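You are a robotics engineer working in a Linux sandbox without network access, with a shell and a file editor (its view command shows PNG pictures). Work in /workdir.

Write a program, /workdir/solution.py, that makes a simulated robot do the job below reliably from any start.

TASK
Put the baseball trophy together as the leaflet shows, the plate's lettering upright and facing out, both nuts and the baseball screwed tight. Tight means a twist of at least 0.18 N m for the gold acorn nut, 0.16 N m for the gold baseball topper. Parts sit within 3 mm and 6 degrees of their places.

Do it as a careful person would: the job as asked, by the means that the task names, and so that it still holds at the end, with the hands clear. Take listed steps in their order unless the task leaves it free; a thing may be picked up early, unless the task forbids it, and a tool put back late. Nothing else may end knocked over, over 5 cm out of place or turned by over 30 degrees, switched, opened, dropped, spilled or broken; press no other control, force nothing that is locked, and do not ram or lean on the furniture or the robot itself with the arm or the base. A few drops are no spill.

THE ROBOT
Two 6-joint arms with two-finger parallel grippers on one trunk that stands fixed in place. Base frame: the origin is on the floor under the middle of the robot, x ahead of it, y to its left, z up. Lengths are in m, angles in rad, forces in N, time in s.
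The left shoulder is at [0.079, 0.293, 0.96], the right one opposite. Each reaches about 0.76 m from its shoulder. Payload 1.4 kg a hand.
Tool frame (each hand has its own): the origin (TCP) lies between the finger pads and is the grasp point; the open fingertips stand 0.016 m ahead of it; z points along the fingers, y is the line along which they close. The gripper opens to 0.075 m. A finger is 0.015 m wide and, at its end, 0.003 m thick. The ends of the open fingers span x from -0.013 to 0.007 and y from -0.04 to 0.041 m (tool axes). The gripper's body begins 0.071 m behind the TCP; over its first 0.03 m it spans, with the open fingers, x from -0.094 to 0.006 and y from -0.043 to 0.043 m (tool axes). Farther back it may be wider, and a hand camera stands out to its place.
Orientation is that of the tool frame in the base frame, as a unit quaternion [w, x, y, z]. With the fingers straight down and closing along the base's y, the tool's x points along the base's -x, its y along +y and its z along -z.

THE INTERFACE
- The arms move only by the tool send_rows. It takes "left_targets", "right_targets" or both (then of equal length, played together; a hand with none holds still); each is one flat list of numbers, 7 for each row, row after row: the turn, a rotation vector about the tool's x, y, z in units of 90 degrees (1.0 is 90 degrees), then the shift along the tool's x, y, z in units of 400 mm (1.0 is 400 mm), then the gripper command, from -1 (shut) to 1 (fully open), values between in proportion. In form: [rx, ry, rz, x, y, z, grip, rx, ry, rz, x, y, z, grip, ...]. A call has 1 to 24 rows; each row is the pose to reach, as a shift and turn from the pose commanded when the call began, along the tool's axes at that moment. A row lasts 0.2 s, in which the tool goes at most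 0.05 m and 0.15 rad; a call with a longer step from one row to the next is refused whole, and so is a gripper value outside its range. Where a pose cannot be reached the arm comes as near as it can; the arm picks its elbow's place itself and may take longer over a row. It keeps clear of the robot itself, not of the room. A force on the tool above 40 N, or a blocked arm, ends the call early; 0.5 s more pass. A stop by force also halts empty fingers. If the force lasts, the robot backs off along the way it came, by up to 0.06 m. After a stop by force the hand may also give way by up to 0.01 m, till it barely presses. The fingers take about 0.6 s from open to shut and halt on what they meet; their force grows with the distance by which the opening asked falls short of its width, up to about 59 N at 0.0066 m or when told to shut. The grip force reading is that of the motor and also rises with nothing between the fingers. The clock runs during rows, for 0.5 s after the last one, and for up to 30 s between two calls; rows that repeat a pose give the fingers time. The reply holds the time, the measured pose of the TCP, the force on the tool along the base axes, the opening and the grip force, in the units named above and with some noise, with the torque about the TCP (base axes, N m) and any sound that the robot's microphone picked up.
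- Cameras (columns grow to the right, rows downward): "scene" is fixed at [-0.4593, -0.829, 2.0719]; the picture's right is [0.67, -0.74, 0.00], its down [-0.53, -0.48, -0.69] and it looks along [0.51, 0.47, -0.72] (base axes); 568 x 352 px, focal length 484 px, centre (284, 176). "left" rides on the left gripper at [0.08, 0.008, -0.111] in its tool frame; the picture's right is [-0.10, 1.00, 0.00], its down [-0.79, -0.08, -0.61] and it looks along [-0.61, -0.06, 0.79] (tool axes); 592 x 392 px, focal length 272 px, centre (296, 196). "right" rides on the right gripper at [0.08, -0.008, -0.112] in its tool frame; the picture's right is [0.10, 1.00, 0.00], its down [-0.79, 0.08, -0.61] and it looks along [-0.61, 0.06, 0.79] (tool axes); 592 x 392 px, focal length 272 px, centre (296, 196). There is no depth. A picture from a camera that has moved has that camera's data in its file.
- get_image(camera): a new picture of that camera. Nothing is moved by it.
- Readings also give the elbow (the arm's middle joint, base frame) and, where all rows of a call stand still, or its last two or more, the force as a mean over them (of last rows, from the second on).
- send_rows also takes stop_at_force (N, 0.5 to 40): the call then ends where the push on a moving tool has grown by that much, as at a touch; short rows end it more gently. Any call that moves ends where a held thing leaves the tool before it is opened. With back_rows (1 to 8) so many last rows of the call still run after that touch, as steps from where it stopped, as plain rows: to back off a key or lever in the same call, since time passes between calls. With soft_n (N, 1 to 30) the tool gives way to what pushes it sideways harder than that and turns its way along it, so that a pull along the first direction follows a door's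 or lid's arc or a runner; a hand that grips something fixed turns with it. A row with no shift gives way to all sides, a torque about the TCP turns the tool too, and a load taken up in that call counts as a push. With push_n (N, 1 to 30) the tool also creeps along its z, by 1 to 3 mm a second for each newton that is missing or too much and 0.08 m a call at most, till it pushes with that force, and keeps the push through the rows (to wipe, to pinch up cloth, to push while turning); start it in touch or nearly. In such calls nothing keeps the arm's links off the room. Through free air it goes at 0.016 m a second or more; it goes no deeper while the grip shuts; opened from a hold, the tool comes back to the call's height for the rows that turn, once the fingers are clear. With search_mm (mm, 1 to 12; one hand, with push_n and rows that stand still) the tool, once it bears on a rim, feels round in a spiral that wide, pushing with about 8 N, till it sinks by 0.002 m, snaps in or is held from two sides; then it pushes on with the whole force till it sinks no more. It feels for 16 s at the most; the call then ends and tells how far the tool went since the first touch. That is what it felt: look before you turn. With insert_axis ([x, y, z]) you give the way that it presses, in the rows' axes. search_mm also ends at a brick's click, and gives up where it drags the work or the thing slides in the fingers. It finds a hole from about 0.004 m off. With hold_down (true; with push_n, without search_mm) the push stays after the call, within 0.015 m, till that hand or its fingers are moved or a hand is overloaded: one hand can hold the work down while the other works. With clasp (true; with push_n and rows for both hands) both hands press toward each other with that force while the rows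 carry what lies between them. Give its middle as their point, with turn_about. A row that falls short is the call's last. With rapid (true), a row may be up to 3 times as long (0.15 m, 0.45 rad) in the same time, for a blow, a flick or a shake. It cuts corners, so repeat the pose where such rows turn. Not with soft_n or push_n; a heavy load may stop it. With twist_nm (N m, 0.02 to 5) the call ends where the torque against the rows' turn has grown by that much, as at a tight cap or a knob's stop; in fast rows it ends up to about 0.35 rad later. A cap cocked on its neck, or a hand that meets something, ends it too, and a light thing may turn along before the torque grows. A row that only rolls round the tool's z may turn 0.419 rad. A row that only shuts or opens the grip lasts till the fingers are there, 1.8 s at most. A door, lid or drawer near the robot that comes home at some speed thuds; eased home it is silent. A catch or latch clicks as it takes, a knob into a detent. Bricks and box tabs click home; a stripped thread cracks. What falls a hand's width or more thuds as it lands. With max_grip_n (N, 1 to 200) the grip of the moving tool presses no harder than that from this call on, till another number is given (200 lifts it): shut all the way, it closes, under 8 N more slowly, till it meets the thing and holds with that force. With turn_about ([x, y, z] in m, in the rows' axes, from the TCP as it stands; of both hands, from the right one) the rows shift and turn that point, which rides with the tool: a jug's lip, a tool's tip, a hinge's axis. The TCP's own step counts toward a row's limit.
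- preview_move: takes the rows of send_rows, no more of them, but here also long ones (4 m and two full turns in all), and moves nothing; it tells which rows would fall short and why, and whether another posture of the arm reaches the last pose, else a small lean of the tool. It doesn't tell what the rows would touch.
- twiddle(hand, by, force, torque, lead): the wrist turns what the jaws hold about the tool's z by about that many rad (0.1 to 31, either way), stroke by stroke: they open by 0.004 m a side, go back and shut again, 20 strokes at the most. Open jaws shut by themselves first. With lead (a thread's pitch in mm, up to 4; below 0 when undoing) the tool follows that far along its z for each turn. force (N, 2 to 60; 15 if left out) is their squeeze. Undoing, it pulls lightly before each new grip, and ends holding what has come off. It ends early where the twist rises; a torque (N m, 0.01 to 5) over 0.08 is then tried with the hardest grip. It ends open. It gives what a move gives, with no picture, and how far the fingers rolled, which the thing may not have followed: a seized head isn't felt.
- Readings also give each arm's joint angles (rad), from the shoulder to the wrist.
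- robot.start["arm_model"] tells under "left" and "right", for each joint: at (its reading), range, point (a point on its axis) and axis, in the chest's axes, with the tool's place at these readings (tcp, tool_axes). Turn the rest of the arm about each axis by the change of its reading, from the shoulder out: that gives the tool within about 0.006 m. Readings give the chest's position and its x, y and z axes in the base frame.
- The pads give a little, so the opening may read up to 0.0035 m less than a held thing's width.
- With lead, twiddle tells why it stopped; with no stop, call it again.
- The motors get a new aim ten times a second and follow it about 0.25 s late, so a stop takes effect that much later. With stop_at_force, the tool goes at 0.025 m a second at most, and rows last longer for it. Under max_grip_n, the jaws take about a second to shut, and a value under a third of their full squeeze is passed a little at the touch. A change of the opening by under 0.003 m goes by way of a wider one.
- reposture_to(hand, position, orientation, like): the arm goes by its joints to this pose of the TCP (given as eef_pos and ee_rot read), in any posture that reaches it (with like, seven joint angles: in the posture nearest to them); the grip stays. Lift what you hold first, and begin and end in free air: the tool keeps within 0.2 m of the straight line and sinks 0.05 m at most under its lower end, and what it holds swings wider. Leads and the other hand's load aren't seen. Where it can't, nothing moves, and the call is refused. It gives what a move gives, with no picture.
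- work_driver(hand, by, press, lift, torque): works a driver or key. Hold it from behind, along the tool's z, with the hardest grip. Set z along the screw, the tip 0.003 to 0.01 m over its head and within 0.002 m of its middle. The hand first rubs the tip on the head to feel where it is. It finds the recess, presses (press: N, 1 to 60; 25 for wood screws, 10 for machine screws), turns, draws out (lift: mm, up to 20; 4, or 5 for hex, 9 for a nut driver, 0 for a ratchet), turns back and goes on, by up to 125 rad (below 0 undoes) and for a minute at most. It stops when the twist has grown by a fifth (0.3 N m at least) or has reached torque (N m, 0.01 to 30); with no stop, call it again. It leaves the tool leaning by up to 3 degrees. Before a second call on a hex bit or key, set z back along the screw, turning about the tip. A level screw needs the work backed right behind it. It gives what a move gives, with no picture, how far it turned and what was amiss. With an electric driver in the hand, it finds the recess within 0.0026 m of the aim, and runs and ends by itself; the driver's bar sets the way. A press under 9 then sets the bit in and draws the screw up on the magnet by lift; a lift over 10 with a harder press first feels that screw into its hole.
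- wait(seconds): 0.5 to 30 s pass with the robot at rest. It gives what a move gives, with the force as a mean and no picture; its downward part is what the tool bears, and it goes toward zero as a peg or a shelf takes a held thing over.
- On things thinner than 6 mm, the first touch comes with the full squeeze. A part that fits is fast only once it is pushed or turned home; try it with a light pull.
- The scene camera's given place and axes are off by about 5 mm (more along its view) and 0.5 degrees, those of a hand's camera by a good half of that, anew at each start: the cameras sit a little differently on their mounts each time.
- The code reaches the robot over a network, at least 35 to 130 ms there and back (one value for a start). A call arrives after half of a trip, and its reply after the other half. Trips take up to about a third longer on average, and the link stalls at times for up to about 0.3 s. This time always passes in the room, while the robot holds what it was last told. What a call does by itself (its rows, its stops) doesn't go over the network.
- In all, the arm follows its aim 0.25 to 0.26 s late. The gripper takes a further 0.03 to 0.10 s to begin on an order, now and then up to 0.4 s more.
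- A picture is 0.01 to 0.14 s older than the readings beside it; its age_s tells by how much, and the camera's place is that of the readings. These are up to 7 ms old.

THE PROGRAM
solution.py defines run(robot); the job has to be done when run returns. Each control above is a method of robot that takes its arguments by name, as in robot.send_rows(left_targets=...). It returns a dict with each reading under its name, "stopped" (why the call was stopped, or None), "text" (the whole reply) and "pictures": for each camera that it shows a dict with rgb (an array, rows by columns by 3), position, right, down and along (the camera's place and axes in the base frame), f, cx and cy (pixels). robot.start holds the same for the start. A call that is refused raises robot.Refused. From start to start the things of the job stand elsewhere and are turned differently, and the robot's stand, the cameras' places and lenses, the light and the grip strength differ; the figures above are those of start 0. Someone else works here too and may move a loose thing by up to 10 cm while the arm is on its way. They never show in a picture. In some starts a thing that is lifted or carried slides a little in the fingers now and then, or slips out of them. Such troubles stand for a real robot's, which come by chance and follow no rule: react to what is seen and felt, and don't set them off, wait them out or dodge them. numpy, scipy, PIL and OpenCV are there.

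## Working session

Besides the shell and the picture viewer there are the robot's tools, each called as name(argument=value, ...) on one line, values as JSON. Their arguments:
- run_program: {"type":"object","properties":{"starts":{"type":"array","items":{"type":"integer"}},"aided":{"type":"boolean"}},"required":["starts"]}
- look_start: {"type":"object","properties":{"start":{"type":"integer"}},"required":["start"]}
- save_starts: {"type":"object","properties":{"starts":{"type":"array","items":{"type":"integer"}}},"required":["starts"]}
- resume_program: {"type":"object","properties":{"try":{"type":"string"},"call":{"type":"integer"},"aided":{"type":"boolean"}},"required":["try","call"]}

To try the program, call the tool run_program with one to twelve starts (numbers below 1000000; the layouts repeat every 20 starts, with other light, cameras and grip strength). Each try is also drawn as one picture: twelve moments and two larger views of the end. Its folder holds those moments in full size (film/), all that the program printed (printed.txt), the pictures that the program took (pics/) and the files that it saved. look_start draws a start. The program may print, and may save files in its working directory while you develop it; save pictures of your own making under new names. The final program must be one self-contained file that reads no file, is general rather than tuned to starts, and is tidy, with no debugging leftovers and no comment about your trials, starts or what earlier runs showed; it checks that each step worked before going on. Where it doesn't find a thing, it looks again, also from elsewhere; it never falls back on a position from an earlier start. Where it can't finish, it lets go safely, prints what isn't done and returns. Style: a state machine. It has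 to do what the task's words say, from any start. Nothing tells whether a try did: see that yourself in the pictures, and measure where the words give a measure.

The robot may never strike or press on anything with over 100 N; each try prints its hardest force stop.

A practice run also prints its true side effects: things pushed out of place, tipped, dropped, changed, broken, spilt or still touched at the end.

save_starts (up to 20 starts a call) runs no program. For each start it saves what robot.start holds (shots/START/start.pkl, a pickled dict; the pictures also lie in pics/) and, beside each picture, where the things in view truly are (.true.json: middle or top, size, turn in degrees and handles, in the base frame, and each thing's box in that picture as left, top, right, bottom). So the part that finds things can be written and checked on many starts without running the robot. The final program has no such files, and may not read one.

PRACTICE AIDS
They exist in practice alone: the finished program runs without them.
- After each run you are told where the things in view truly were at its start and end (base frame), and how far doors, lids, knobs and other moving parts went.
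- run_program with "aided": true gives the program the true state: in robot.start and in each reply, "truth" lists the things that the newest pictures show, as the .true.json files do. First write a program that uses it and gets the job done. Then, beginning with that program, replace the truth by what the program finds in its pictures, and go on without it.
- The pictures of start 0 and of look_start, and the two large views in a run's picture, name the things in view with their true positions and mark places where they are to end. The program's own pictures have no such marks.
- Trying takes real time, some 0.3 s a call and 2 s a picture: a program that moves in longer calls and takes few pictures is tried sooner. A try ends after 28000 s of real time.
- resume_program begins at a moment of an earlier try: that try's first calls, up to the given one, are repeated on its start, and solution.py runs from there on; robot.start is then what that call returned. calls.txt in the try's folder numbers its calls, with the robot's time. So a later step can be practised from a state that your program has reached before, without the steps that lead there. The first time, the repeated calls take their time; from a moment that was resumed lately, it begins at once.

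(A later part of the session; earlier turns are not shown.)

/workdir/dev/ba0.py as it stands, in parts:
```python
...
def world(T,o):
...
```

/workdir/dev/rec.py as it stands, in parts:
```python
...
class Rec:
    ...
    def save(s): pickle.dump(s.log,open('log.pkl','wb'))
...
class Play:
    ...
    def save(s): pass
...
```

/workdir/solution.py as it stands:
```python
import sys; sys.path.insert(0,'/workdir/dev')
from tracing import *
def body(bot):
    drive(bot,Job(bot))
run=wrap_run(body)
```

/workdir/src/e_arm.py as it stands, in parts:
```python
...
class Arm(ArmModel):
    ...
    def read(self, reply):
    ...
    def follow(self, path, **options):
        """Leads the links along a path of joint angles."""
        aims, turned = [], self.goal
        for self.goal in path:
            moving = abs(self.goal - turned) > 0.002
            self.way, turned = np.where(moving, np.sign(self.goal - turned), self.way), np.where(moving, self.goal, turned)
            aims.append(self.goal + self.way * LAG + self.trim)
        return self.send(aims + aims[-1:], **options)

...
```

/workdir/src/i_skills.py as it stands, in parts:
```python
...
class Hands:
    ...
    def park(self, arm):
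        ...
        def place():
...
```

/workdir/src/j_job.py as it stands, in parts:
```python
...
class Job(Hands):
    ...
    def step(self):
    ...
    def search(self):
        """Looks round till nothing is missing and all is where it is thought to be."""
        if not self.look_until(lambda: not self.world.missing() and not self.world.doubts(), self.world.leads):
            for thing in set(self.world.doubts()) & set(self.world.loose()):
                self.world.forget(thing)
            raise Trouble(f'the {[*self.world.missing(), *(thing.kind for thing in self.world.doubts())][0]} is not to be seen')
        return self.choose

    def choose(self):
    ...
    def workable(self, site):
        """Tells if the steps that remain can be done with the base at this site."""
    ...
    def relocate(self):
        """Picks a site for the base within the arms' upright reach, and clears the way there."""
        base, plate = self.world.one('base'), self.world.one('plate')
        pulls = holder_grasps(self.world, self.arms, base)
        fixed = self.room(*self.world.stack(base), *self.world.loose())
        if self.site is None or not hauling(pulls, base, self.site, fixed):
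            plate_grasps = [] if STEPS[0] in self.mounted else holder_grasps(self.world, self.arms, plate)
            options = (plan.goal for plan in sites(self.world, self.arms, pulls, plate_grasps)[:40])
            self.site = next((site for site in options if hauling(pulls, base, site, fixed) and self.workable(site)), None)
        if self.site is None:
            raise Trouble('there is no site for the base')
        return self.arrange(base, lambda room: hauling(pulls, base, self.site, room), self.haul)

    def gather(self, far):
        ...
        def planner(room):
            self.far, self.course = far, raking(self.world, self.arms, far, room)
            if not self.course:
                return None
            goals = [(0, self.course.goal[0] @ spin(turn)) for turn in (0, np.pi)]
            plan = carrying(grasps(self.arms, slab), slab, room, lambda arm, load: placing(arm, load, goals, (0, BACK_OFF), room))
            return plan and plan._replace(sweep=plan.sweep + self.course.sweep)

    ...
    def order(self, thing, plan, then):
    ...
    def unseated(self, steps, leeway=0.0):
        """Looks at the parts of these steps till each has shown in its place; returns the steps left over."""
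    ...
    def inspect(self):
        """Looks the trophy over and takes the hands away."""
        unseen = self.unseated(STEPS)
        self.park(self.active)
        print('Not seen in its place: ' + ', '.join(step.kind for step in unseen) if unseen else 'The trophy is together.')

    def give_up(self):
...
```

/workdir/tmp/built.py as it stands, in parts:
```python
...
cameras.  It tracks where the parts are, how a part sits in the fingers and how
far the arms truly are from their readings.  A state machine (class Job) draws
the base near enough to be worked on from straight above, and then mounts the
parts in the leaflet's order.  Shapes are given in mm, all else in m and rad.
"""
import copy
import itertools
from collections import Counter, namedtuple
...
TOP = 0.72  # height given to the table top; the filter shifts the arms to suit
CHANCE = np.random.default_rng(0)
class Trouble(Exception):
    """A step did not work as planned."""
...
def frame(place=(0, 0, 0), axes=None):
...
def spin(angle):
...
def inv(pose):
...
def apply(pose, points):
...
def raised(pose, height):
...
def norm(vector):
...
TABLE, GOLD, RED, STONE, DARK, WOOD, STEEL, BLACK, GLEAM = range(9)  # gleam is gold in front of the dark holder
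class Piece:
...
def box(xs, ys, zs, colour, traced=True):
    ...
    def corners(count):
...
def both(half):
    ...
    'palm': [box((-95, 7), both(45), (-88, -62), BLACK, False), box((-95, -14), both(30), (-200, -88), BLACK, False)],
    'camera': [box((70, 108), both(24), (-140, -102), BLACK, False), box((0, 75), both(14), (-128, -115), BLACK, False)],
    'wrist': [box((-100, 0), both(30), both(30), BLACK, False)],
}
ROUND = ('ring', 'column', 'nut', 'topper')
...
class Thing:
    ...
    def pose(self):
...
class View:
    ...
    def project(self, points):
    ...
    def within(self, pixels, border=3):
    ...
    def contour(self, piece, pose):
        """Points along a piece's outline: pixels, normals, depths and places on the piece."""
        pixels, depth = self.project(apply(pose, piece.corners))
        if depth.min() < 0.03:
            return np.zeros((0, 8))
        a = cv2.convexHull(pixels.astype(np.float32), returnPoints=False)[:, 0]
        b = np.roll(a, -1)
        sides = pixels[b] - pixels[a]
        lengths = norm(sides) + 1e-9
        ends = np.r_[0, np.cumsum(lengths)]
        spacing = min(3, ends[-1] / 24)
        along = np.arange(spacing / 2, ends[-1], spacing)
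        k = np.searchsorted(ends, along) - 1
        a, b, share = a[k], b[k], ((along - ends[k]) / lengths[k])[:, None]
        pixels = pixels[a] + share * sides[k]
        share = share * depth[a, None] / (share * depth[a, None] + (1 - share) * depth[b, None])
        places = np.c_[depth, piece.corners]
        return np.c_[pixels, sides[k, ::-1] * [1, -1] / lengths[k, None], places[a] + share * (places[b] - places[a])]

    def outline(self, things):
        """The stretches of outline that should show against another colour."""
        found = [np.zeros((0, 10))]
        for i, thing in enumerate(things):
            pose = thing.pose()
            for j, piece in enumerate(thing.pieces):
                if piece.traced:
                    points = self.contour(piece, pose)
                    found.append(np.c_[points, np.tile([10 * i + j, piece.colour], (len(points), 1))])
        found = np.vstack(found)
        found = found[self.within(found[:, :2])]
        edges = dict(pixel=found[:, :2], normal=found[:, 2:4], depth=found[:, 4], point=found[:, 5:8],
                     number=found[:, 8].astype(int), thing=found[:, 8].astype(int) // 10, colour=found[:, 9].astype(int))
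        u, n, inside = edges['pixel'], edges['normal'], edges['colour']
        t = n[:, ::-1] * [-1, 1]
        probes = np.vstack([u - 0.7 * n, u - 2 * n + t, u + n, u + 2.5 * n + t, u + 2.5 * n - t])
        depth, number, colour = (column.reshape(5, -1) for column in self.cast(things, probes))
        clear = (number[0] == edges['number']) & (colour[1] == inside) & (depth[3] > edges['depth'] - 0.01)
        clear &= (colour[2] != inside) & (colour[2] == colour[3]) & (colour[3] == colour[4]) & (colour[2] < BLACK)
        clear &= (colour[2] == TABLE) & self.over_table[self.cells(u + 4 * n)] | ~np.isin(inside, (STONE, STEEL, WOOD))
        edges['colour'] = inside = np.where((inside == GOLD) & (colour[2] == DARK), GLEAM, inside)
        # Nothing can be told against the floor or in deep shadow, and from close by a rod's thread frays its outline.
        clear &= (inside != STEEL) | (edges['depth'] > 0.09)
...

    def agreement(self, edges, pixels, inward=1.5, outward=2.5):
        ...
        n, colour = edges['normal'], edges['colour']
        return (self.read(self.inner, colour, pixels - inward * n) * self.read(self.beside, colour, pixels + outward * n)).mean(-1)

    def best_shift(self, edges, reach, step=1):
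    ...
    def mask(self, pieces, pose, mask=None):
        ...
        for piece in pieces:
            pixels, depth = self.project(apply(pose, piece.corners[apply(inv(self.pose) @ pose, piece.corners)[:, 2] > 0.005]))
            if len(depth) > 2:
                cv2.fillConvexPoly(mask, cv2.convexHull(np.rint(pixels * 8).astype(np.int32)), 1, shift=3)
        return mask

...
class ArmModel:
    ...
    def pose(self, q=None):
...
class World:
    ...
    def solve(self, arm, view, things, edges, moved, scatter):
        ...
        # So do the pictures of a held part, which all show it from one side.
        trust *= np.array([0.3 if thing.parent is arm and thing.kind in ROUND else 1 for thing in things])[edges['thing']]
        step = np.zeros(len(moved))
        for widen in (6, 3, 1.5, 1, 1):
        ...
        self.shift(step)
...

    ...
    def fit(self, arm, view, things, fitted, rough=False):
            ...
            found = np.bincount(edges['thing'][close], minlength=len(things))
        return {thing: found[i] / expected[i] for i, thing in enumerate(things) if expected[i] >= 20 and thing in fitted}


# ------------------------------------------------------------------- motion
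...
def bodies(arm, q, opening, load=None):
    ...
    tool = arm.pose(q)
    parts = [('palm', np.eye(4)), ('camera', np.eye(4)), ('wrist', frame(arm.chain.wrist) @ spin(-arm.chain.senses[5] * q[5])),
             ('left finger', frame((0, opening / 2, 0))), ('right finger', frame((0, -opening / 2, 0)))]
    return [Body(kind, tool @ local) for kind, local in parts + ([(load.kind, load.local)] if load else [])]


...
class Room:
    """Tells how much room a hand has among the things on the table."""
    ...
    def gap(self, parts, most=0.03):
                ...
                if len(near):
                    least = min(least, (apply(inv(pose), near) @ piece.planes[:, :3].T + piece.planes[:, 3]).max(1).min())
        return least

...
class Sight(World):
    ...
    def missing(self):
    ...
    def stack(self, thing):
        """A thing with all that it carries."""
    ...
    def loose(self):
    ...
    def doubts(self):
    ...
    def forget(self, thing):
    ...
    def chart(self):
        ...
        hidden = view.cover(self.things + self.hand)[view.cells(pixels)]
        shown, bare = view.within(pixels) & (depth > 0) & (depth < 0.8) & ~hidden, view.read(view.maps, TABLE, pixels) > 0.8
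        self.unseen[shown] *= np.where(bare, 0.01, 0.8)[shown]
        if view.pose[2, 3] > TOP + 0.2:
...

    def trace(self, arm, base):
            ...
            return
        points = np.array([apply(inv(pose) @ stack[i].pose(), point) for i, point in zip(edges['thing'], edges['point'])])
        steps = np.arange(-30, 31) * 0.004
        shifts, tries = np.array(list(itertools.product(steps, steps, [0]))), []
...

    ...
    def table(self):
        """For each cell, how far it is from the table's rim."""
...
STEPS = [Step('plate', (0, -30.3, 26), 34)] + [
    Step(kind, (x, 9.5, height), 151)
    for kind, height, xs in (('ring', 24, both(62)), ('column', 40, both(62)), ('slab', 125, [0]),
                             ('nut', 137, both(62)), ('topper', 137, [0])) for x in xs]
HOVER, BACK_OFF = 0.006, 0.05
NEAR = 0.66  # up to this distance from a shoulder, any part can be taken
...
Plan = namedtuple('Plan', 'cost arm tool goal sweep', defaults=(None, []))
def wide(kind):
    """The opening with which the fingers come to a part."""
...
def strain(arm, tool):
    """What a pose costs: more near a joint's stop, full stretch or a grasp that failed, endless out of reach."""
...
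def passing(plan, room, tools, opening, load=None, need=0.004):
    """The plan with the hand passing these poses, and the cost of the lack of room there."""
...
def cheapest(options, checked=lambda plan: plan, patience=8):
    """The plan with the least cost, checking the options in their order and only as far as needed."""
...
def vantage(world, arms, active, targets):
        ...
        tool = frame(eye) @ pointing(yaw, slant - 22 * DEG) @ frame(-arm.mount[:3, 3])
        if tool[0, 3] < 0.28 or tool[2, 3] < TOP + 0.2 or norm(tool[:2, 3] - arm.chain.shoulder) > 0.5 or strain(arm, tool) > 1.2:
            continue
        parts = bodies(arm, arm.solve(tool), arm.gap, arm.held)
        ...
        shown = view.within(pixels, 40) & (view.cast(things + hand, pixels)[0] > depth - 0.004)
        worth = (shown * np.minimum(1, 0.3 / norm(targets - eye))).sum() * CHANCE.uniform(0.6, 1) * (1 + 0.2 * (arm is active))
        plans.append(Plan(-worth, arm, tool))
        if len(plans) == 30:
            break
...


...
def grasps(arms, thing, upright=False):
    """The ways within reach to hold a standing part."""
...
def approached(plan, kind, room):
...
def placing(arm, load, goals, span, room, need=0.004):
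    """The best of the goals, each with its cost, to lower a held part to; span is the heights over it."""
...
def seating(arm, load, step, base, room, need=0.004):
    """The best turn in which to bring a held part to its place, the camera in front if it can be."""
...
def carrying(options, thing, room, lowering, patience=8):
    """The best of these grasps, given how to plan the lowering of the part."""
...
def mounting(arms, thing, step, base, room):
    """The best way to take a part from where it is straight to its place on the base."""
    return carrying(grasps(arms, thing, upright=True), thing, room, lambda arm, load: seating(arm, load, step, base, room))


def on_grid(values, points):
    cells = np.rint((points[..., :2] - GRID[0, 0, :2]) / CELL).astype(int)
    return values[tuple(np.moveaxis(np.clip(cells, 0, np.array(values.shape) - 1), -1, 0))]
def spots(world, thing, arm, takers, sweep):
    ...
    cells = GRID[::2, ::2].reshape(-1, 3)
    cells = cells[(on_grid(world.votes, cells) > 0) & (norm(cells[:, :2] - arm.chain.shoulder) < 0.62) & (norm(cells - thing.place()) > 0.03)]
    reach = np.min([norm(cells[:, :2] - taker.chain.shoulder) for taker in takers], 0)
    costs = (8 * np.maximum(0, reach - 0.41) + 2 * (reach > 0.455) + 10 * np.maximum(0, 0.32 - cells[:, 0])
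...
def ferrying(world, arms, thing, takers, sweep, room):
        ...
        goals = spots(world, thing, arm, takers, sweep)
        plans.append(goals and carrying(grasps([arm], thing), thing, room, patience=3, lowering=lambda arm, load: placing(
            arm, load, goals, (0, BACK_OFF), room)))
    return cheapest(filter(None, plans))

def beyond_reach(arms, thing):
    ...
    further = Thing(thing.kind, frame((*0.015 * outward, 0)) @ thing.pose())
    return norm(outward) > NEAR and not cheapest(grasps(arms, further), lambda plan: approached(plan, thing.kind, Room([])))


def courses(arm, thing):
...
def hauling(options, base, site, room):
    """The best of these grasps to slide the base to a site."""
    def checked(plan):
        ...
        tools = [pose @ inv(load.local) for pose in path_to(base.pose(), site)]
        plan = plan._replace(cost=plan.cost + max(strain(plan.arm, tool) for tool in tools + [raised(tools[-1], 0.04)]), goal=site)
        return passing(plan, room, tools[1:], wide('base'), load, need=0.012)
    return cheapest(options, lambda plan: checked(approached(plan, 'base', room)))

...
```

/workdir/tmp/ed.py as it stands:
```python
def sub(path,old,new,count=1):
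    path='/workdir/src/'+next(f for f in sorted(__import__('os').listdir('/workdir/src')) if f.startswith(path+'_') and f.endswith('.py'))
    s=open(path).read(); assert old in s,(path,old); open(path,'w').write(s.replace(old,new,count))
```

```bash
cd /workdir/tmp; python - <<'E'
from ed import sub
sub('b',"""    'camera': [box((70, 108), both(24), (-140, -102), BLACK, False), box((0, 75), both(14), (-128, -115), BLACK, False)],
""","""    'camera': [box((70, 108), both(24), (-140, -102), BLACK, False),
               box((0, 75), both(14), (-128, -115), BLACK, False)],
""")
sub('c',"""        edges = dict(pixel=found[:, :2], normal=found[:, 2:4], depth=found[:, 4], point=found[:, 5:8],
                     number=found[:, 8].astype(int), thing=found[:, 8].astype(int) // 10, colour=found[:, 9].astype(int))
""","""        numbers, colours = found[:, 8:].astype(int).T
        edges = dict(pixel=found[:, :2], normal=found[:, 2:4], depth=found[:, 4], point=found[:, 5:8],
                     number=numbers, thing=numbers // 10, colour=colours)
""")
sub('c',"""        return (self.read(self.inner, colour, pixels - inward * n) * self.read(self.beside, colour, pixels + outward * n)).mean(-1)
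""","""        inside = self.read(self.inner, colour, pixels - inward * n)
        return (inside * self.read(self.beside, colour, pixels + outward * n)).mean(-1)
""")
sub('c',"""            pixels, depth = self.project(apply(pose, piece.corners[apply(inv(self.pose) @ pose, piece.corners)[:, 2] > 0.005]))
            if len(depth) > 2:
""","""            pixels, depth = self.project(apply(pose, piece.corners))
            pixels = pixels[depth > 0.005]
            if len(pixels) > 2:
""")
sub('d',"""        trust *= np.array([0.3 if thing.parent is arm and thing.kind in ROUND else 1 for thing in things])[edges['thing']]
""","""        trust *= np.where([thing.parent is arm and thing.kind in ROUND for thing in things], 0.3, 1)[edges['thing']]
""")
sub('d',"""        return {thing: found[i] / expected[i] for i, thing in enumerate(things) if expected[i] >= 20 and thing in fitted}
""","""        return {thing: found[i] / expected[i] for i, thing in enumerate(things)
                if expected[i] >= 20 and thing in fitted}
""")
sub('e',"""            self.way, turned = np.where(moving, np.sign(self.goal - turned), self.way), np.where(moving, self.goal, turned)
""","""            self.way = np.where(moving, np.sign(self.goal - turned), self.way)
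            turned = np.where(moving, self.goal, turned)
""")
sub('f',"""    parts = [('palm', np.eye(4)), ('camera', np.eye(4)), ('wrist', frame(arm.chain.wrist) @ spin(-arm.chain.senses[5] * q[5])),
""","""    parts = [('palm', np.eye(4)), ('camera', np.eye(4)),
             ('wrist', frame(arm.chain.wrist) @ spin(-arm.chain.senses[5] * q[5])),
""")
sub('f',"""                    least = min(least, (apply(inv(pose), near) @ piece.planes[:, :3].T + piece.planes[:, 3]).max(1).min())
""","""                    outside = apply(inv(pose), near) @ piece.planes[:, :3].T + piece.planes[:, 3]
                    least = min(least, outside.max(1).min())
""")
sub('g',"""        shown, bare = view.within(pixels) & (depth > 0) & (depth < 0.8) & ~hidden, view.read(view.maps, TABLE, pixels) > 0.8
""","""        shown = view.within(pixels) & (depth > 0) & (depth < 0.8) & ~hidden
        bare = view.read(view.maps, TABLE, pixels) > 0.8
""")
sub('g',"""        points = np.array([apply(inv(pose) @ stack[i].pose(), point) for i, point in zip(edges['thing'], edges['point'])])
""","""        points = np.array([apply(inv(pose) @ stack[i].pose(), at) for i, at in zip(edges['thing'], edges['point'])])
""")
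sub('h',"""        if tool[0, 3] < 0.28 or tool[2, 3] < TOP + 0.2 or norm(tool[:2, 3] - arm.chain.shoulder) > 0.5 or strain(arm, tool) > 1.2:
""","""        reach = norm(tool[:2, 3] - arm.chain.shoulder)
        if tool[0, 3] < 0.28 or tool[2, 3] < TOP + 0.2 or reach > 0.5 or strain(arm, tool) > 1.2:
""")
sub('h',"""        worth = (shown * np.minimum(1, 0.3 / norm(targets - eye))).sum() * CHANCE.uniform(0.6, 1) * (1 + 0.2 * (arm is active))
        plans.append(Plan(-worth, arm, tool))
""","""        worth = (shown * np.minimum(1, 0.3 / norm(targets - eye))).sum()
        plans.append(Plan(-worth * CHANCE.uniform(0.6, 1) * (1 + 0.2 * (arm is active)), arm, tool))
""")
sub('h',"""    return carrying(grasps(arms, thing, upright=True), thing, room, lambda arm, load: seating(arm, load, step, base, room))
""","""    return carrying(grasps(arms, thing, upright=True), thing, room,
                    lambda arm, load: seating(arm, load, step, base, room))
""")
sub('h',"""    cells = cells[(on_grid(world.votes, cells) > 0) & (norm(cells[:, :2] - arm.chain.shoulder) < 0.62) & (norm(cells - thing.place()) > 0.03)]
""","""    cells = cells[(on_grid(world.votes, cells) > 0) & (norm(cells[:, :2] - arm.chain.shoulder) < 0.62)]
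    cells = cells[norm(cells - thing.place()) > 0.03]
""")
sub('h',"""        plans.append(goals and carrying(grasps([arm], thing), thing, room, patience=3, lowering=lambda arm, load: placing(
            arm, load, goals, (0, BACK_OFF), room)))
""","""        plans.append(goals and moving([arm], thing, goals, room, patience=3))
""")
sub('h',"""def on_grid(values, points):
""",'''def moving(arms, thing, goals, room, patience=8):
    """The best way to take a part from where it is to one of these goals on the table."""
    return carrying(grasps(arms, thing), thing, room,
                    lambda arm, load: placing(arm, load, goals, (0, BACK_OFF), room), patience)


def on_grid(values, points):
''')
sub('j',"""            goals = [(0, self.course.goal[0] @ spin(turn)) for turn in (0, np.pi)]
            plan = carrying(grasps(self.arms, slab), slab, room, lambda arm, load: placing(arm, load, goals, (0, BACK_OFF), room))
""","""            plan = moving(self.arms, slab, [(0, self.course.goal[0] @ spin(turn)) for turn in (0, np.pi)], room)
""")
sub('h',"""    return norm(outward) > NEAR and not cheapest(grasps(arms, further), lambda plan: approached(plan, thing.kind, Room([])))
""","""    return norm(outward) > NEAR and not cheapest(
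        grasps(arms, further), lambda plan: approached(plan, thing.kind, Room([])))
""")
sub('h',"""        plan = plan._replace(cost=plan.cost + max(strain(plan.arm, tool) for tool in tools + [raised(tools[-1], 0.04)]), goal=site)
        return passing(plan, room, tools[1:], wide('base'), load, need=0.012)
""","""        cost = plan.cost + max(strain(plan.arm, tool) for tool in tools + [raised(tools[-1], 0.04)])
        return passing(plan._replace(cost=cost, goal=site), room, tools[1:], wide('base'), load, need=0.012)
""")
sub('j',"""            for thing in set(self.world.doubts()) & set(self.world.loose()):
                self.world.forget(thing)
            raise Trouble(f'the {[*self.world.missing(), *(thing.kind for thing in self.world.doubts())][0]} is not to be seen')
""","""            for thing in set(self.world.doubts()) & set(self.world.loose()):
                self.world.forget(thing)
            lost = self.world.missing() + [thing.kind for thing in self.world.doubts()]
            raise Trouble(f'the {lost[0]} is not to be seen')
""")
sub('j',"""            self.site = next((site for site in options if hauling(pulls, base, site, fixed) and self.workable(site)), None)
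""","""            options = (site for site in options if hauling(pulls, base, site, fixed) and self.workable(site))
            self.site = next(options, None)
""")
sub('j',"""        unseen = self.unseated(STEPS)
        self.park(self.active)
        print('Not seen in its place: ' + ', '.join(step.kind for step in unseen) if unseen else 'The trophy is together.')
""","""        unseen = ', '.join(step.kind for step in self.unseated(STEPS))
        self.park(self.active)
        print(f'Not seen in its place: {unseen}' if unseen else 'The trophy is together.')
""")
sub('a',"""far the arms truly are from their readings.  A state machine (class Job) draws
the base near enough to be worked on from straight above, and then mounts the
parts in the leaflet's order.  Shapes are given in mm, all else in m and rad.
""","""far the arms truly are from their readings.  A state machine (class Job) draws
the base near enough to be worked on from straight above, rakes in with the slab
what is out of reach, and mounts the parts in the leaflet's order.

Shapes are given in mm, all else in m and rad.
""")
E
cd /workdir; awk 'length>120{print FILENAME":"FNR": "$0}' src/*.py; python tmp/build.py /workdir/solution.py; python -c "import solution"; python -m pyflakes solution.py 2>&1 | head; cat tmp/t19.py | head -40; cp -r src bak/src_7
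```

```text
undefined set()
unused []
2005 lines; longest 120
python3.13: No module named pyflakes
# dry run of the planner over the 20 layouts
from fake import *
import time
for s in map(int,sys.argv[1:]) if sys.argv[1:] else range(20):
    t0=time.time(); J=Job(bot(s)); W=J.world; fill(W,s); J.state=J.choose; out=[]
    try:
      for k in range(50):
        if J.state is None or len(out)>22: break
        if J.state==J.fetch:
            p,T=J.plan,J.thing; tilt=round(np.degrees(np.arccos(min(1,-p.tool[2,2]))))
            if J.then==J.mount:
                out.append('%s%s%s/%.1f'%(T.kind[:2].upper(),p.arm.side[0],tilt or '',p.cost)); J.mounted[J.step()]=T; W.put(T,p.goal,W.one('base'),SEATED)
            else:
                out.append('%s%s%d>(%.2f,%.2f%s)/%.1f'%(T.kind[:2],p.arm.side[0],tilt,*p.goal[:2,3],',%d'%(heading(p.goal)/DEG) if T.kind=='base' else '',p.cost)); W.put(T,p.goal,None,STANDING)
                if J.then==J.haul: J.site=None
            J.state=J.choose
        elif J.state==J.confirm: J.done.add(J.step()); J.state=J.choose
        elif J.state==J.inspect: break
        else: J.state=J.state()
    except Trouble as e: out.append('!!! '+str(e))
    print(s,'%ds'%(time.time()-t0),*out,flush=True)
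```

run_program(starts=[100,101,102,103,104,105,106,107,108,109,110,111])

```text
start 100: the program ran to its end; ended at 1446 s after 677 calls; force stops 0; side effects: none; picture: runs/043_start100/film.png
truly, at the start (base frame, m): lettered plate middle [0.498, 0.198, 0.744], turned -96.0 degrees; gold foot ring middle [0.58, 0.159, 0.728], turned 45.0 degrees; red column middle [0.378, 0.017, 0.762], turned 5.0 degrees; gold foot ring middle [0.64, -0.207, 0.728], turned 26.0 degrees; red column middle [0.399, -0.412, 0.762], turned 90.0 degrees; marble top slab middle [0.487, -0.272, 0.733], turned -62.0 degrees; gold acorn nut middle [0.55, 0.285, 0.74], turned -123.0 degrees; gold acorn nut middle [0.376, -0.19, 0.74], turned -166.0 degrees; gold baseball topper middle [0.665, 0.188, 0.763], turned -119.0 degrees; slotted block middle [0.498, 0.198, 0.726], turned -96.0 degrees; marble trophy base middle [0.575, -0.021, 0.796], turned -93.0 degrees
truly, at the end (base frame, m): lettered plate middle [0.348, -0.195, 0.766], turned -94.0 degrees; gold foot ring middle [0.384, -0.261, 0.752], turned -18.0 degrees; red column middle [0.384, -0.261, 0.802], turned -48.0 degrees; gold foot ring middle [0.392, -0.136, 0.752], turned 85.0 degrees; red column middle [0.393, -0.136, 0.802], turned 102.0 degrees; marble top slab middle [0.388, -0.199, 0.858], turned -94.0 degrees; gold baseball topper middle [0.388, -0.199, 0.9], turned 162.0 degrees; marble trophy base middle [0.378, -0.198, 0.796], turned -94.0 degrees
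The trophy is together.

start 101: the program ran to its end; ended at 1404 s after 682 calls; force stops 0; side effects: none; picture: runs/043_start101/film.png
truly, at the start (base frame, m): lettered plate middle [0.565, 0.189, 0.744], turned -100.0 degrees; gold foot ring middle [0.639, 0.144, 0.728], turned 49.0 degrees; red column middle [0.767, 0.2, 0.762], turned 161.0 degrees; gold foot ring middle [0.459, -0.218, 0.728], turned 74.0 degrees; red column middle [0.564, -0.294, 0.762], turned -96.0 degrees; marble top slab middle [0.485, -0.413, 0.733], turned 175.0 degrees; gold acorn nut middle [0.513, 0.3, 0.74], turned 53.0 degrees; gold acorn nut middle [0.668, -0.272, 0.74], turned -39.0 degrees; gold baseball topper middle [0.455, 0.112, 0.763], turned -143.0 degrees; slotted block middle [0.565, 0.189, 0.726], turned -100.0 degrees; marble trophy base middle [0.61, -0.056, 0.796], turned -93.0 degrees
truly, at the end (base frame, m): lettered plate middle [0.394, -0.197, 0.766], turned -94.0 degrees; gold foot ring middle [0.43, -0.262, 0.752], turned -15.0 degrees; red column middle [0.43, -0.261, 0.802], turned 101.0 degrees; gold foot ring middle [0.438, -0.138, 0.752], turned 41.0 degrees; red column middle [0.439, -0.138, 0.802], turned 167.0 degrees; marble top slab middle [0.435, -0.201, 0.858], turned -94.0 degrees; gold acorn nut middle [0.43, -0.262, 0.877], turned 6.0 degrees; gold acorn nut middle [0.438, -0.138, 0.877], turned -54.0 degrees; gold baseball topper middle [0.435, -0.201, 0.9], turned 168.0 degrees; marble trophy base middle [0.424, -0.199, 0.796], turned -94.0 degrees
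The trophy is together.

start 102: the program ran to its end; ended at 1371 s after 648 calls; force stops 0; side effects: none; picture: runs/043_start102/film.png
truly, at the start (base frame, m): lettered plate middle [0.395, 0.182, 0.744], turned -93.0 degrees; gold foot ring middle [0.55, 0.197, 0.728], turned 13.0 degrees; red column middle [0.609, 0.155, 0.762], turned 140.0 degrees; gold foot ring middle [0.544, -0.179, 0.728], turned 35.0 degrees; red column middle [0.411, -0.41, 0.762], turned 146.0 degrees; marble top slab middle [0.479, -0.308, 0.733], turned -47.0 degrees; gold acorn nut middle [0.41, 0.305, 0.74], turned -108.0 degrees; gold acorn nut middle [0.375, -0.147, 0.74], turned 104.0 degrees; gold baseball topper middle [0.418, 0.418, 0.763], turned -67.0 degrees; slotted block middle [0.395, 0.182, 0.726], turned -93.0 degrees; marble trophy base middle [0.504, -0.021, 0.796], turned -93.0 degrees
truly, at the end (base frame, m): lettered plate middle [0.306, 0.014, 0.766], turned -102.0 degrees; gold foot ring middle [0.358, 0.066, 0.752], turned -103.0 degrees; red column middle [0.357, 0.066, 0.802], turned 113.0 degrees; gold foot ring middle [0.332, -0.056, 0.752], turned -53.0 degrees; red column middle [0.332, -0.057, 0.802], turned 166.0 degrees; marble top slab middle [0.345, 0.004, 0.858], turned 78.0 degrees; gold acorn nut middle [0.358, 0.066, 0.877], turned -163.0 degrees; gold acorn nut middle [0.332, -0.056, 0.877], turned 112.0 degrees; gold baseball topper middle [0.345, 0.004, 0.9], turned -94.0 degrees; folded grey jeans middle [0.55, 0.749, 0.76], turned -92.0 degrees
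The trophy is together.

start 103: the program ran to its end; ended at 1404 s after 698 calls; force stops 0; side effects: none; picture: runs/043_start103/film.png
truly, at the start (base frame, m): lettered plate middle [0.471, 0.112, 0.744], turned -85.0 degrees; gold foot ring middle [0.632, 0.106, 0.728], turned 60.0 degrees; red column middle [0.431, -0.005, 0.762], turned -175.0 degrees; gold foot ring middle [0.485, -0.258, 0.728], turned 58.0 degrees; red column middle [0.436, -0.311, 0.762], turned -30.0 degrees; marble top slab middle [0.532, -0.466, 0.733], turned 86.0 degrees; gold acorn nut middle [0.596, 0.228, 0.74], turned -159.0 degrees; gold acorn nut middle [0.383, -0.204, 0.74], turned 95.0 degrees; gold baseball topper middle [0.447, 0.243, 0.763], turned -135.0 degrees; slotted block middle [0.471, 0.112, 0.726], turned -85.0 degrees; marble trophy base middle [0.575, -0.092, 0.796], turned -93.0 degrees
truly, at the end (base frame, m): lettered plate middle [0.356, -0.181, 0.766], turned -94.0 degrees; gold foot ring middle [0.391, -0.246, 0.752], turned 98.0 degrees; gold foot ring middle [0.4, -0.122, 0.752], turned 68.0 degrees; red column middle [0.399, -0.121, 0.802], turned -20.0 degrees; marble top slab middle [0.396, -0.184, 0.858], turned 87.0 degrees; gold acorn nut middle [0.392, -0.245, 0.877], turned 64.0 degrees; gold acorn nut middle [0.4, -0.121, 0.877], turned 14.0 degrees; gold baseball topper middle [0.396, -0.184, 0.9], turned -153.0 degrees
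The trophy is together.

start 104: the program ran to its end; ended at 1481 s after 731 calls; force stops 0; side effects: none; picture: runs/043_start104/film.png
truly, at the start (base frame, m): lettered plate middle [0.444, 0.198, 0.744], turned -109.0 degrees; gold foot ring middle [0.625, 0.123, 0.728], turned 15.0 degrees; red column middle [0.505, 0.387, 0.762], turned -172.0 degrees; gold foot ring middle [0.508, -0.28, 0.728], turned 22.0 degrees; red column middle [0.433, -0.165, 0.762], turned 106.0 degrees; marble top slab middle [0.428, -0.444, 0.733], turned 28.0 degrees; gold acorn nut middle [0.468, 0.065, 0.74], turned -103.0 degrees; gold acorn nut middle [0.615, -0.241, 0.74], turned 86.0 degrees; gold baseball topper middle [0.653, 0.277, 0.763], turned -91.0 degrees; slotted block middle [0.444, 0.198, 0.726], turned -109.0 degrees
truly, at the end (base frame, m): lettered plate middle [0.339, -0.199, 0.766], turned -96.0 degrees; gold foot ring middle [0.371, -0.264, 0.752], turned -5.0 degrees; red column middle [0.372, -0.264, 0.802], turned 107.0 degrees; gold foot ring middle [0.384, -0.141, 0.752], turned 30.0 degrees; red column middle [0.384, -0.14, 0.802], turned 85.0 degrees; marble top slab middle [0.378, -0.203, 0.858], turned 85.0 degrees; gold acorn nut middle [0.384, -0.141, 0.877], turned -42.0 degrees; gold acorn nut middle [0.372, -0.264, 0.877], turned 50.0 degrees; gold baseball topper middle [0.378, -0.203, 0.9], turned -172.0 degrees; marble trophy base middle [0.368, -0.201, 0.796], turned -96.0 degrees
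Trouble: the ring is not where it should be
The trophy is together.

start 105: the program ran to its end; ended at 1359 s after 658 calls; force stops 0; side effects: none; picture: runs/043_start105/film.png
truly, at the start (base frame, m): lettered plate middle [0.437, 0.12, 0.744], turned -113.0 degrees; gold foot ring middle [0.627, 0.099, 0.728], turned 66.0 degrees; red column middle [0.394, 0.033, 0.762], turned -94.0 degrees; gold foot ring middle [0.435, -0.231, 0.728], turned 61.0 degrees; red column middle [0.427, -0.421, 0.762], turned -115.0 degrees; marble top slab middle [0.336, -0.317, 0.733], turned 98.0 degrees; gold acorn nut middle [0.568, 0.049, 0.74], turned 107.0 degrees; gold acorn nut middle [0.55, -0.321, 0.74], turned -44.0 degrees; gold baseball topper middle [0.488, 0.237, 0.763], turned 100.0 degrees; slotted block middle [0.437, 0.12, 0.726], turned -113.0 degrees; marble trophy base middle [0.504, -0.092, 0.796], turned -93.0 degrees; leaflet middle [0.78, -0.12, 0.853], turned -93.0 degrees
truly, at the end (base frame, m): lettered plate middle [0.295, -0.08, 0.766], turned -105.0 degrees; gold foot ring middle [0.318, -0.15, 0.752], turned -70.0 degrees; red column middle [0.349, -0.029, 0.802], turned -100.0 degrees; marble top slab middle [0.333, -0.09, 0.858], turned 76.0 degrees; gold acorn nut middle [0.318, -0.15, 0.877], turned 31.0 degrees; gold acorn nut middle [0.349, -0.03, 0.877], turned -131.0 degrees; gold baseball topper middle [0.333, -0.09, 0.9], turned 70.0 degrees; folded grey jeans middle [0.55, 0.678, 0.76], turned -92.0 degrees; folded grey jeans middle [0.558, 0.679, 0.733], turned -95.0 degrees
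The trophy is together.

start 106: the program ran to its end; ended at 1321 s after 639 calls; force stops 0; side effects: none; picture: runs/043_start106/film.png
truly, at the start (base frame, m): lettered plate middle [0.376, 0.044, 0.744], turned -105.0 degrees; gold foot ring middle [0.438, -0.021, 0.728], turned 51.0 degrees; red column middle [0.358, -0.124, 0.762], turned 50.0 degrees; gold foot ring middle [0.401, -0.376, 0.728], turned 16.0 degrees; red column middle [0.636, -0.521, 0.762], turned 116.0 degrees; marble top slab middle [0.303, -0.478, 0.733], turned -106.0 degrees; gold acorn nut middle [0.543, 0.156, 0.74], turned -82.0 degrees; gold acorn nut middle [0.467, -0.544, 0.74], turned -157.0 degrees; gold baseball topper middle [0.586, 0.073, 0.763], turned -118.0 degrees; slotted block middle [0.376, 0.044, 0.726], turned -105.0 degrees; marble trophy base middle [0.468, -0.198, 0.796], turned -93.0 degrees
truly, at the end (base frame, m): gold foot ring middle [0.351, -0.22, 0.752], turned 32.0 degrees; red column middle [0.359, -0.096, 0.802], turned 30.0 degrees; gold foot ring middle [0.36, -0.096, 0.752], turned 26.0 degrees; red column middle [0.352, -0.219, 0.802], turned 130.0 degrees; gold acorn nut middle [0.351, -0.22, 0.877], turned 125.0 degrees; gold baseball topper middle [0.355, -0.159, 0.9], turned -138.0 degrees; folded grey jeans middle [0.515, 0.572, 0.76], turned -92.0 degrees; folded grey jeans middle [0.523, 0.573, 0.733], turned -95.0 degrees
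Trouble: the slab is not where it should be
The trophy is together.

start 107: the program ran to its end; ended at 1372 s after 664 calls; force stops 0; side effects: none; picture: runs/043_start107/film.png
truly, at the start (base frame, m): lettered plate middle [0.459, 0.089, 0.744], turned -83.0 degrees; gold foot ring middle [0.692, 0.106, 0.728], turned 55.0 degrees; red column middle [0.643, 0.063, 0.762], turned -106.0 degrees; gold foot ring middle [0.489, -0.218, 0.728], turned 66.0 degrees; red column middle [0.408, -0.137, 0.762], turned -156.0 degrees; marble top slab middle [0.427, -0.361, 0.733], turned 63.0 degrees; gold acorn nut middle [0.454, 0.221, 0.74], turned -33.0 degrees; gold acorn nut middle [0.634, -0.348, 0.74], turned -77.0 degrees; gold baseball topper middle [0.409, -0.026, 0.763], turned 96.0 degrees; slotted block middle [0.459, 0.089, 0.726], turned -83.0 degrees; marble trophy base middle [0.575, -0.092, 0.796], turned -93.0 degrees
truly, at the end (base frame, m): lettered plate middle [0.372, -0.328, 0.766], turned -103.0 degrees; gold foot ring middle [0.399, -0.398, 0.752], turned -34.0 degrees; red column middle [0.398, -0.397, 0.802], turned -149.0 degrees; gold foot ring middle [0.427, -0.276, 0.752], turned 144.0 degrees; red column middle [0.428, -0.277, 0.802], turned -171.0 degrees; marble top slab middle [0.414, -0.336, 0.858], turned 77.0 degrees; gold acorn nut middle [0.399, -0.397, 0.877], turned -116.0 degrees; gold baseball topper middle [0.414, -0.336, 0.9], turned 41.0 degrees; marble trophy base middle [0.404, -0.335, 0.796], turned -103.0 degrees
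Not seen in its place: plate

start 108: the program ran to its end; ended at 1559 s after 725 calls; force stops 0; side effects: none; picture: runs/043_start108/film.png
truly, at the start (base frame, m): lettered plate middle [0.523, 0.175, 0.744], turned -99.0 degrees; gold foot ring middle [0.599, 0.087, 0.728], turned 80.0 degrees; red column middle [0.702, 0.078, 0.762], turned -112.0 degrees; gold foot ring middle [0.622, -0.299, 0.728], turned 32.0 degrees; red column middle [0.515, -0.424, 0.762], turned 3.0 degrees; marble top slab middle [0.427, -0.329, 0.733], turned 64.0 degrees; gold acorn nut middle [0.414, 0.162, 0.74], turned -139.0 degrees; gold acorn nut middle [0.446, -0.477, 0.74], turned 162.0 degrees; gold baseball topper middle [0.407, -0.048, 0.763], turned 71.0 degrees; slotted block middle [0.523, 0.175, 0.726], turned -99.0 degrees; marble trophy base middle [0.575, -0.092, 0.796], turned -93.0 degrees
truly, at the end (base frame, m): lettered plate middle [0.363, -0.181, 0.766], turned -93.0 degrees; gold foot ring middle [0.399, -0.245, 0.752], turned 4.0 degrees; red column middle [0.399, -0.245, 0.802], turned 168.0 degrees; gold foot ring middle [0.406, -0.121, 0.752], turned 58.0 degrees; red column middle [0.406, -0.12, 0.802], turned 62.0 degrees; marble top slab middle [0.403, -0.183, 0.858], turned 87.0 degrees; gold acorn nut middle [0.399, -0.245, 0.877], turned 146.0 degrees; gold acorn nut middle [0.406, -0.121, 0.877], turned 163.0 degrees; gold baseball topper middle [0.403, -0.183, 0.9], turned 23.0 degrees
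The trophy is together.

start 109: the program ran to its end; ended at 1510 s after 719 calls; force stops 0; side effects: none; picture: runs/043_start109/film.png
truly, at the start (base frame, m): lettered plate middle [0.473, 0.212, 0.744], turned -125.0 degrees; gold foot ring middle [0.518, 0.109, 0.728], turned 38.0 degrees; red column middle [0.665, 0.196, 0.762], turned 8.0 degrees; gold foot ring middle [0.483, -0.181, 0.728], turned 47.0 degrees; red column middle [0.391, -0.121, 0.762], turned -72.0 degrees; marble top slab middle [0.489, -0.419, 0.733], turned -80.0 degrees; gold acorn nut middle [0.585, 0.379, 0.74], turned 9.0 degrees; gold acorn nut middle [0.576, -0.315, 0.74], turned -91.0 degrees; gold baseball topper middle [0.45, 0.078, 0.763], turned 49.0 degrees; slotted block middle [0.473, 0.212, 0.726], turned -125.0 degrees
truly, at the end (base frame, m): lettered plate middle [0.346, -0.219, 0.766], turned -95.0 degrees; gold foot ring middle [0.381, -0.284, 0.752], turned 9.0 degrees; red column middle [0.381, -0.283, 0.802], turned -80.0 degrees; gold foot ring middle [0.39, -0.16, 0.752], turned 10.0 degrees; red column middle [0.39, -0.159, 0.802], turned -92.0 degrees; marble top slab middle [0.386, -0.221, 0.858], turned -94.0 degrees; gold acorn nut middle [0.391, -0.16, 0.877], turned 135.0 degrees; gold baseball topper middle [0.386, -0.221, 0.9], turned -35.0 degrees; marble trophy base middle [0.376, -0.221, 0.796], turned -95.0 degrees
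The trophy is together.

start 110: the program ran to its end; ended at 1484 s after 694 calls; force stops 0; side effects: none; picture: runs/043_start110/film.png
truly, at the start (base frame, m): lettered plate middle [0.391, 0.22, 0.744], turned -68.0 degrees; gold foot ring middle [0.525, 0.178, 0.728], turned 55.0 degrees; red column middle [0.441, 0.114, 0.762], turned -42.0 degrees; gold foot ring middle [0.555, -0.201, 0.728], turned 54.0 degrees; red column middle [0.557, -0.281, 0.762], turned 44.0 degrees; marble top slab middle [0.375, -0.239, 0.733], turned -69.0 degrees; gold acorn nut middle [0.382, 0.083, 0.74], turned -38.0 degrees; gold acorn nut middle [0.61, -0.318, 0.74], turned -68.0 degrees; gold baseball topper middle [0.448, 0.415, 0.763], turned 38.0 degrees; slotted block middle [0.391, 0.22, 0.726], turned -68.0 degrees; marble trophy base middle [0.504, -0.021, 0.796], turned -93.0 degrees
truly, at the end (base frame, m): lettered plate middle [0.295, -0.15, 0.766], turned -104.0 degrees; gold foot ring middle [0.318, -0.219, 0.752], turned -62.0 degrees; red column middle [0.319, -0.219, 0.802], turned -102.0 degrees; gold foot ring middle [0.348, -0.098, 0.752], turned 62.0 degrees; red column middle [0.347, -0.098, 0.802], turned 136.0 degrees; marble top slab middle [0.334, -0.159, 0.858], turned -104.0 degrees; gold acorn nut middle [0.348, -0.099, 0.877], turned -19.0 degrees; gold acorn nut middle [0.319, -0.219, 0.877], turned -104.0 degrees; gold baseball topper middle [0.334, -0.159, 0.9], turned -37.0 degrees; slotted block middle [0.389, 0.22, 0.726], turned -68.0 degrees
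Trouble: the ring is not where it should be
The trophy is together.

start 111: the program ran to its end; ended at 1369 s after 653 calls; force stops 0; side effects: none; picture: runs/043_start111/film.png
truly, at the start (base frame, m): lettered plate middle [0.438, -0.038, 0.744], turned -85.0 degrees; gold foot ring middle [0.591, -0.054, 0.728], turned 50.0 degrees; red column middle [0.635, 0.052, 0.762], turned -115.0 degrees; gold foot ring middle [0.428, -0.28, 0.728], turned 46.0 degrees; red column middle [0.676, -0.554, 0.762], turned 4.0 degrees; marble top slab middle [0.425, -0.466, 0.733], turned -166.0 degrees; gold acorn nut middle [0.437, 0.141, 0.74], turned -19.0 degrees; gold acorn nut middle [0.371, -0.232, 0.74], turned -109.0 degrees; gold baseball topper middle [0.488, 0.202, 0.763], turned -78.0 degrees; slotted block middle [0.438, -0.038, 0.726], turned -85.0 degrees; marble trophy base middle [0.539, -0.198, 0.796], turned -93.0 degrees; folded grey jeans middle [0.586, 0.572, 0.76], turned -92.0 degrees; folded grey jeans middle [0.594, 0.573, 0.733], turned -95.0 degrees
truly, at the end (base frame, m): lettered plate middle [0.313, -0.185, 0.766], turned -104.0 degrees; gold foot ring middle [0.336, -0.255, 0.752], turned 6.0 degrees; red column middle [0.335, -0.256, 0.802], turned -150.0 degrees; gold foot ring middle [0.367, -0.135, 0.752], turned 91.0 degrees; red column middle [0.366, -0.134, 0.802], turned 34.0 degrees; marble top slab middle [0.352, -0.195, 0.858], turned -104.0 degrees; gold acorn nut middle [0.335, -0.255, 0.877], turned 12.0 degrees; gold acorn nut middle [0.367, -0.135, 0.877], turned -149.0 degrees; gold baseball topper middle [0.352, -0.195, 0.9], turned -141.0 degrees; folded grey jeans middle [0.586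, 0.572, 0.76], turned -92.0 degrees; marble trophy base middle [0.341, -0.192, 0.796], turned -105.0 degrees
Trouble: the nut is not where it should be
The trophy is together.
```

```bash
cd /workdir; cp solution.py bak/built_043.py; ls runs/043_start107 runs/043_start107/film; ls runs/043_start107/pics | tail -30; tail -30 runs/043_start107/calls.txt | cut -c1-150
```

```text
runs/043_start107:
calls.txt
film
film.png
pics
printed.txt
solution.py

runs/043_start107/film:
00_0s.png
01_36s.png
02_92s.png
03_131s.png
04_216s.png
05_299s.png
06_465s.png
07_650s.png
08_811s.png
09_953s.png
10_1181s.png
11_1372s.png
673_right.json
673_right.png
680_right.json
680_right.png
687_right.json
687_right.png
700_right.json
700_right.png
701_right.json
701_right.png
704_right.json
704_right.png
706_right.json
706_right.png
709_right.json
709_right.png
711_right.json
711_right.png
713_right.json
713_right.png
715_right.json
715_right.png
717_right.json
717_right.png
719_right.json
719_right.png
721_right.json
721_right.png
724_right.json
724_right.png
635 1318.3 s send_rows
636 1319.3 s send_rows
637 1320.7 s send_rows
638 1322.3 s send_rows
639 1322.3 s get_image
640 1322.6 s get_image
641 1328.6 s send_rows
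642 1329.7 s send_rows
643 1329.8 s get_image
644 1335.8 s send_rows
645 1335.8 s get_image
646 1341.7 s send_rows
647 1342.5 s send_rows
648 1342.5 s get_image
649 1346.3 s send_rows
650 1346.4 s get_image
651 1348.7 s send_rows
652 1348.8 s get_image
653 1352.3 s send_rows
654 1352.4 s get_image
655 1355.9 s send_rows
656 1355.9 s get_image
657 1358.4 s send_rows
658 1358.4 s get_image
659 1361.3 s send_rows
660 1361.4 s get_image
661 1367.5 s send_rows
662 1368.6 s send_rows
663 1368.7 s get_image
664 1371.8 s send_rows
```

View /workdir/runs/043_start107/film.png

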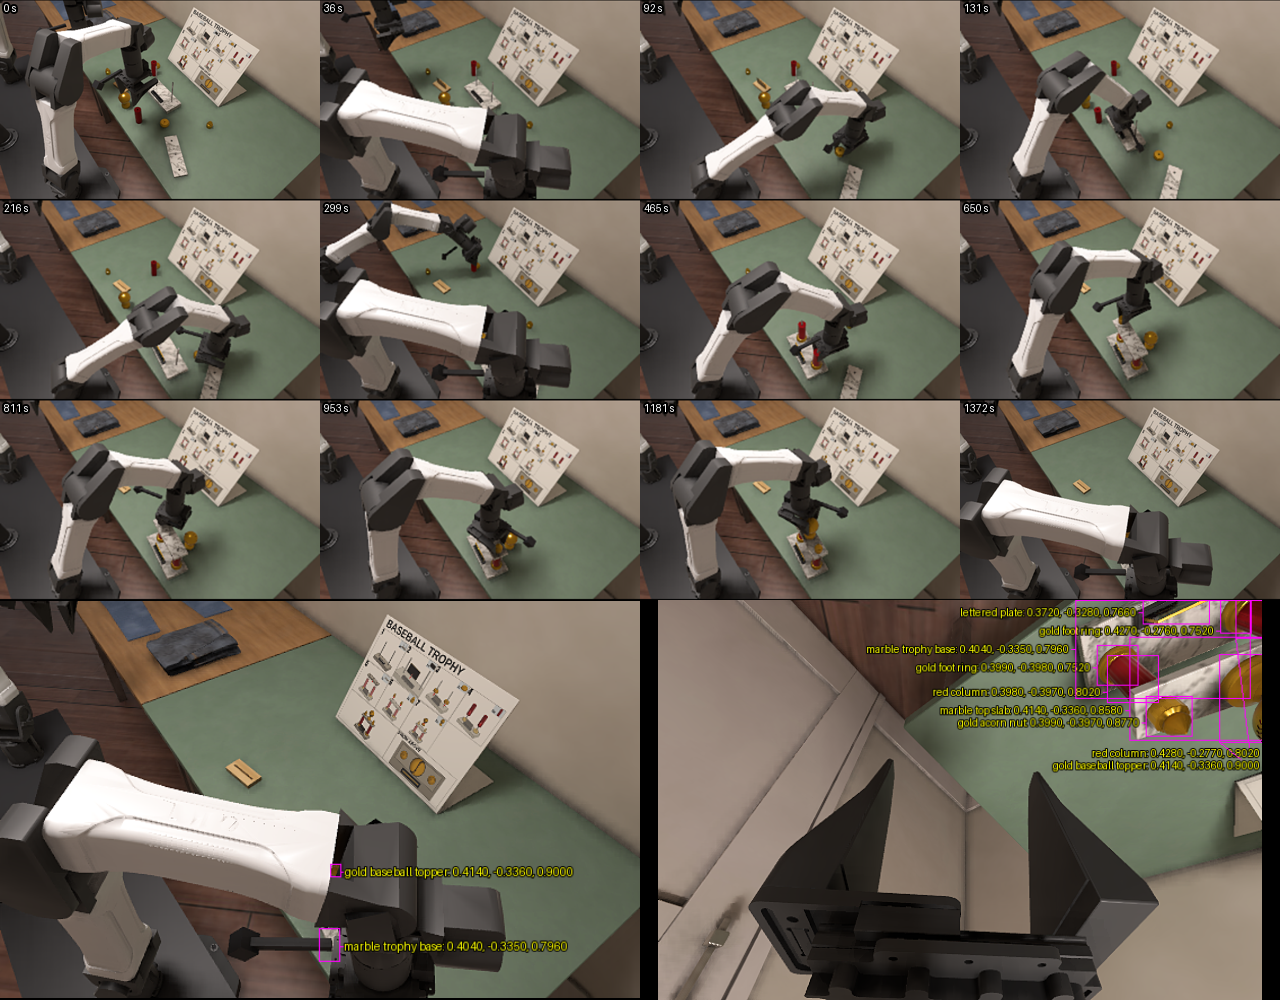

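```bash
cd /workdir; cat > tmp/last.py <<'E'
# last.py RUN n : the last n pictures of a run -> b.png
import sys,glob,numpy as np
from PIL import Image,ImageDraw
fs=sorted(glob.glob('/workdir/runs/%s/pics/*.png'%sys.argv[1]),key=lambda f:int(f.split('/')[-1].split('_')[0]))[-int(sys.argv[2]):]
W=4; im=Image.new('RGB',(W*444,((len(fs)+W-1)//W)*294))
for i,f in enumerate(fs):
    p=Image.open(f).convert('RGB').resize((444,294)); ImageDraw.Draw(p).text((3,3),f.split('/')[-1],fill=(255,255,0)); im.paste(p,(i%W*444,i//W*294))
im.save('/workdir/tmp/b.png')
E
python tmp/last.py 043_start107 12
```

```text
(no output)
```

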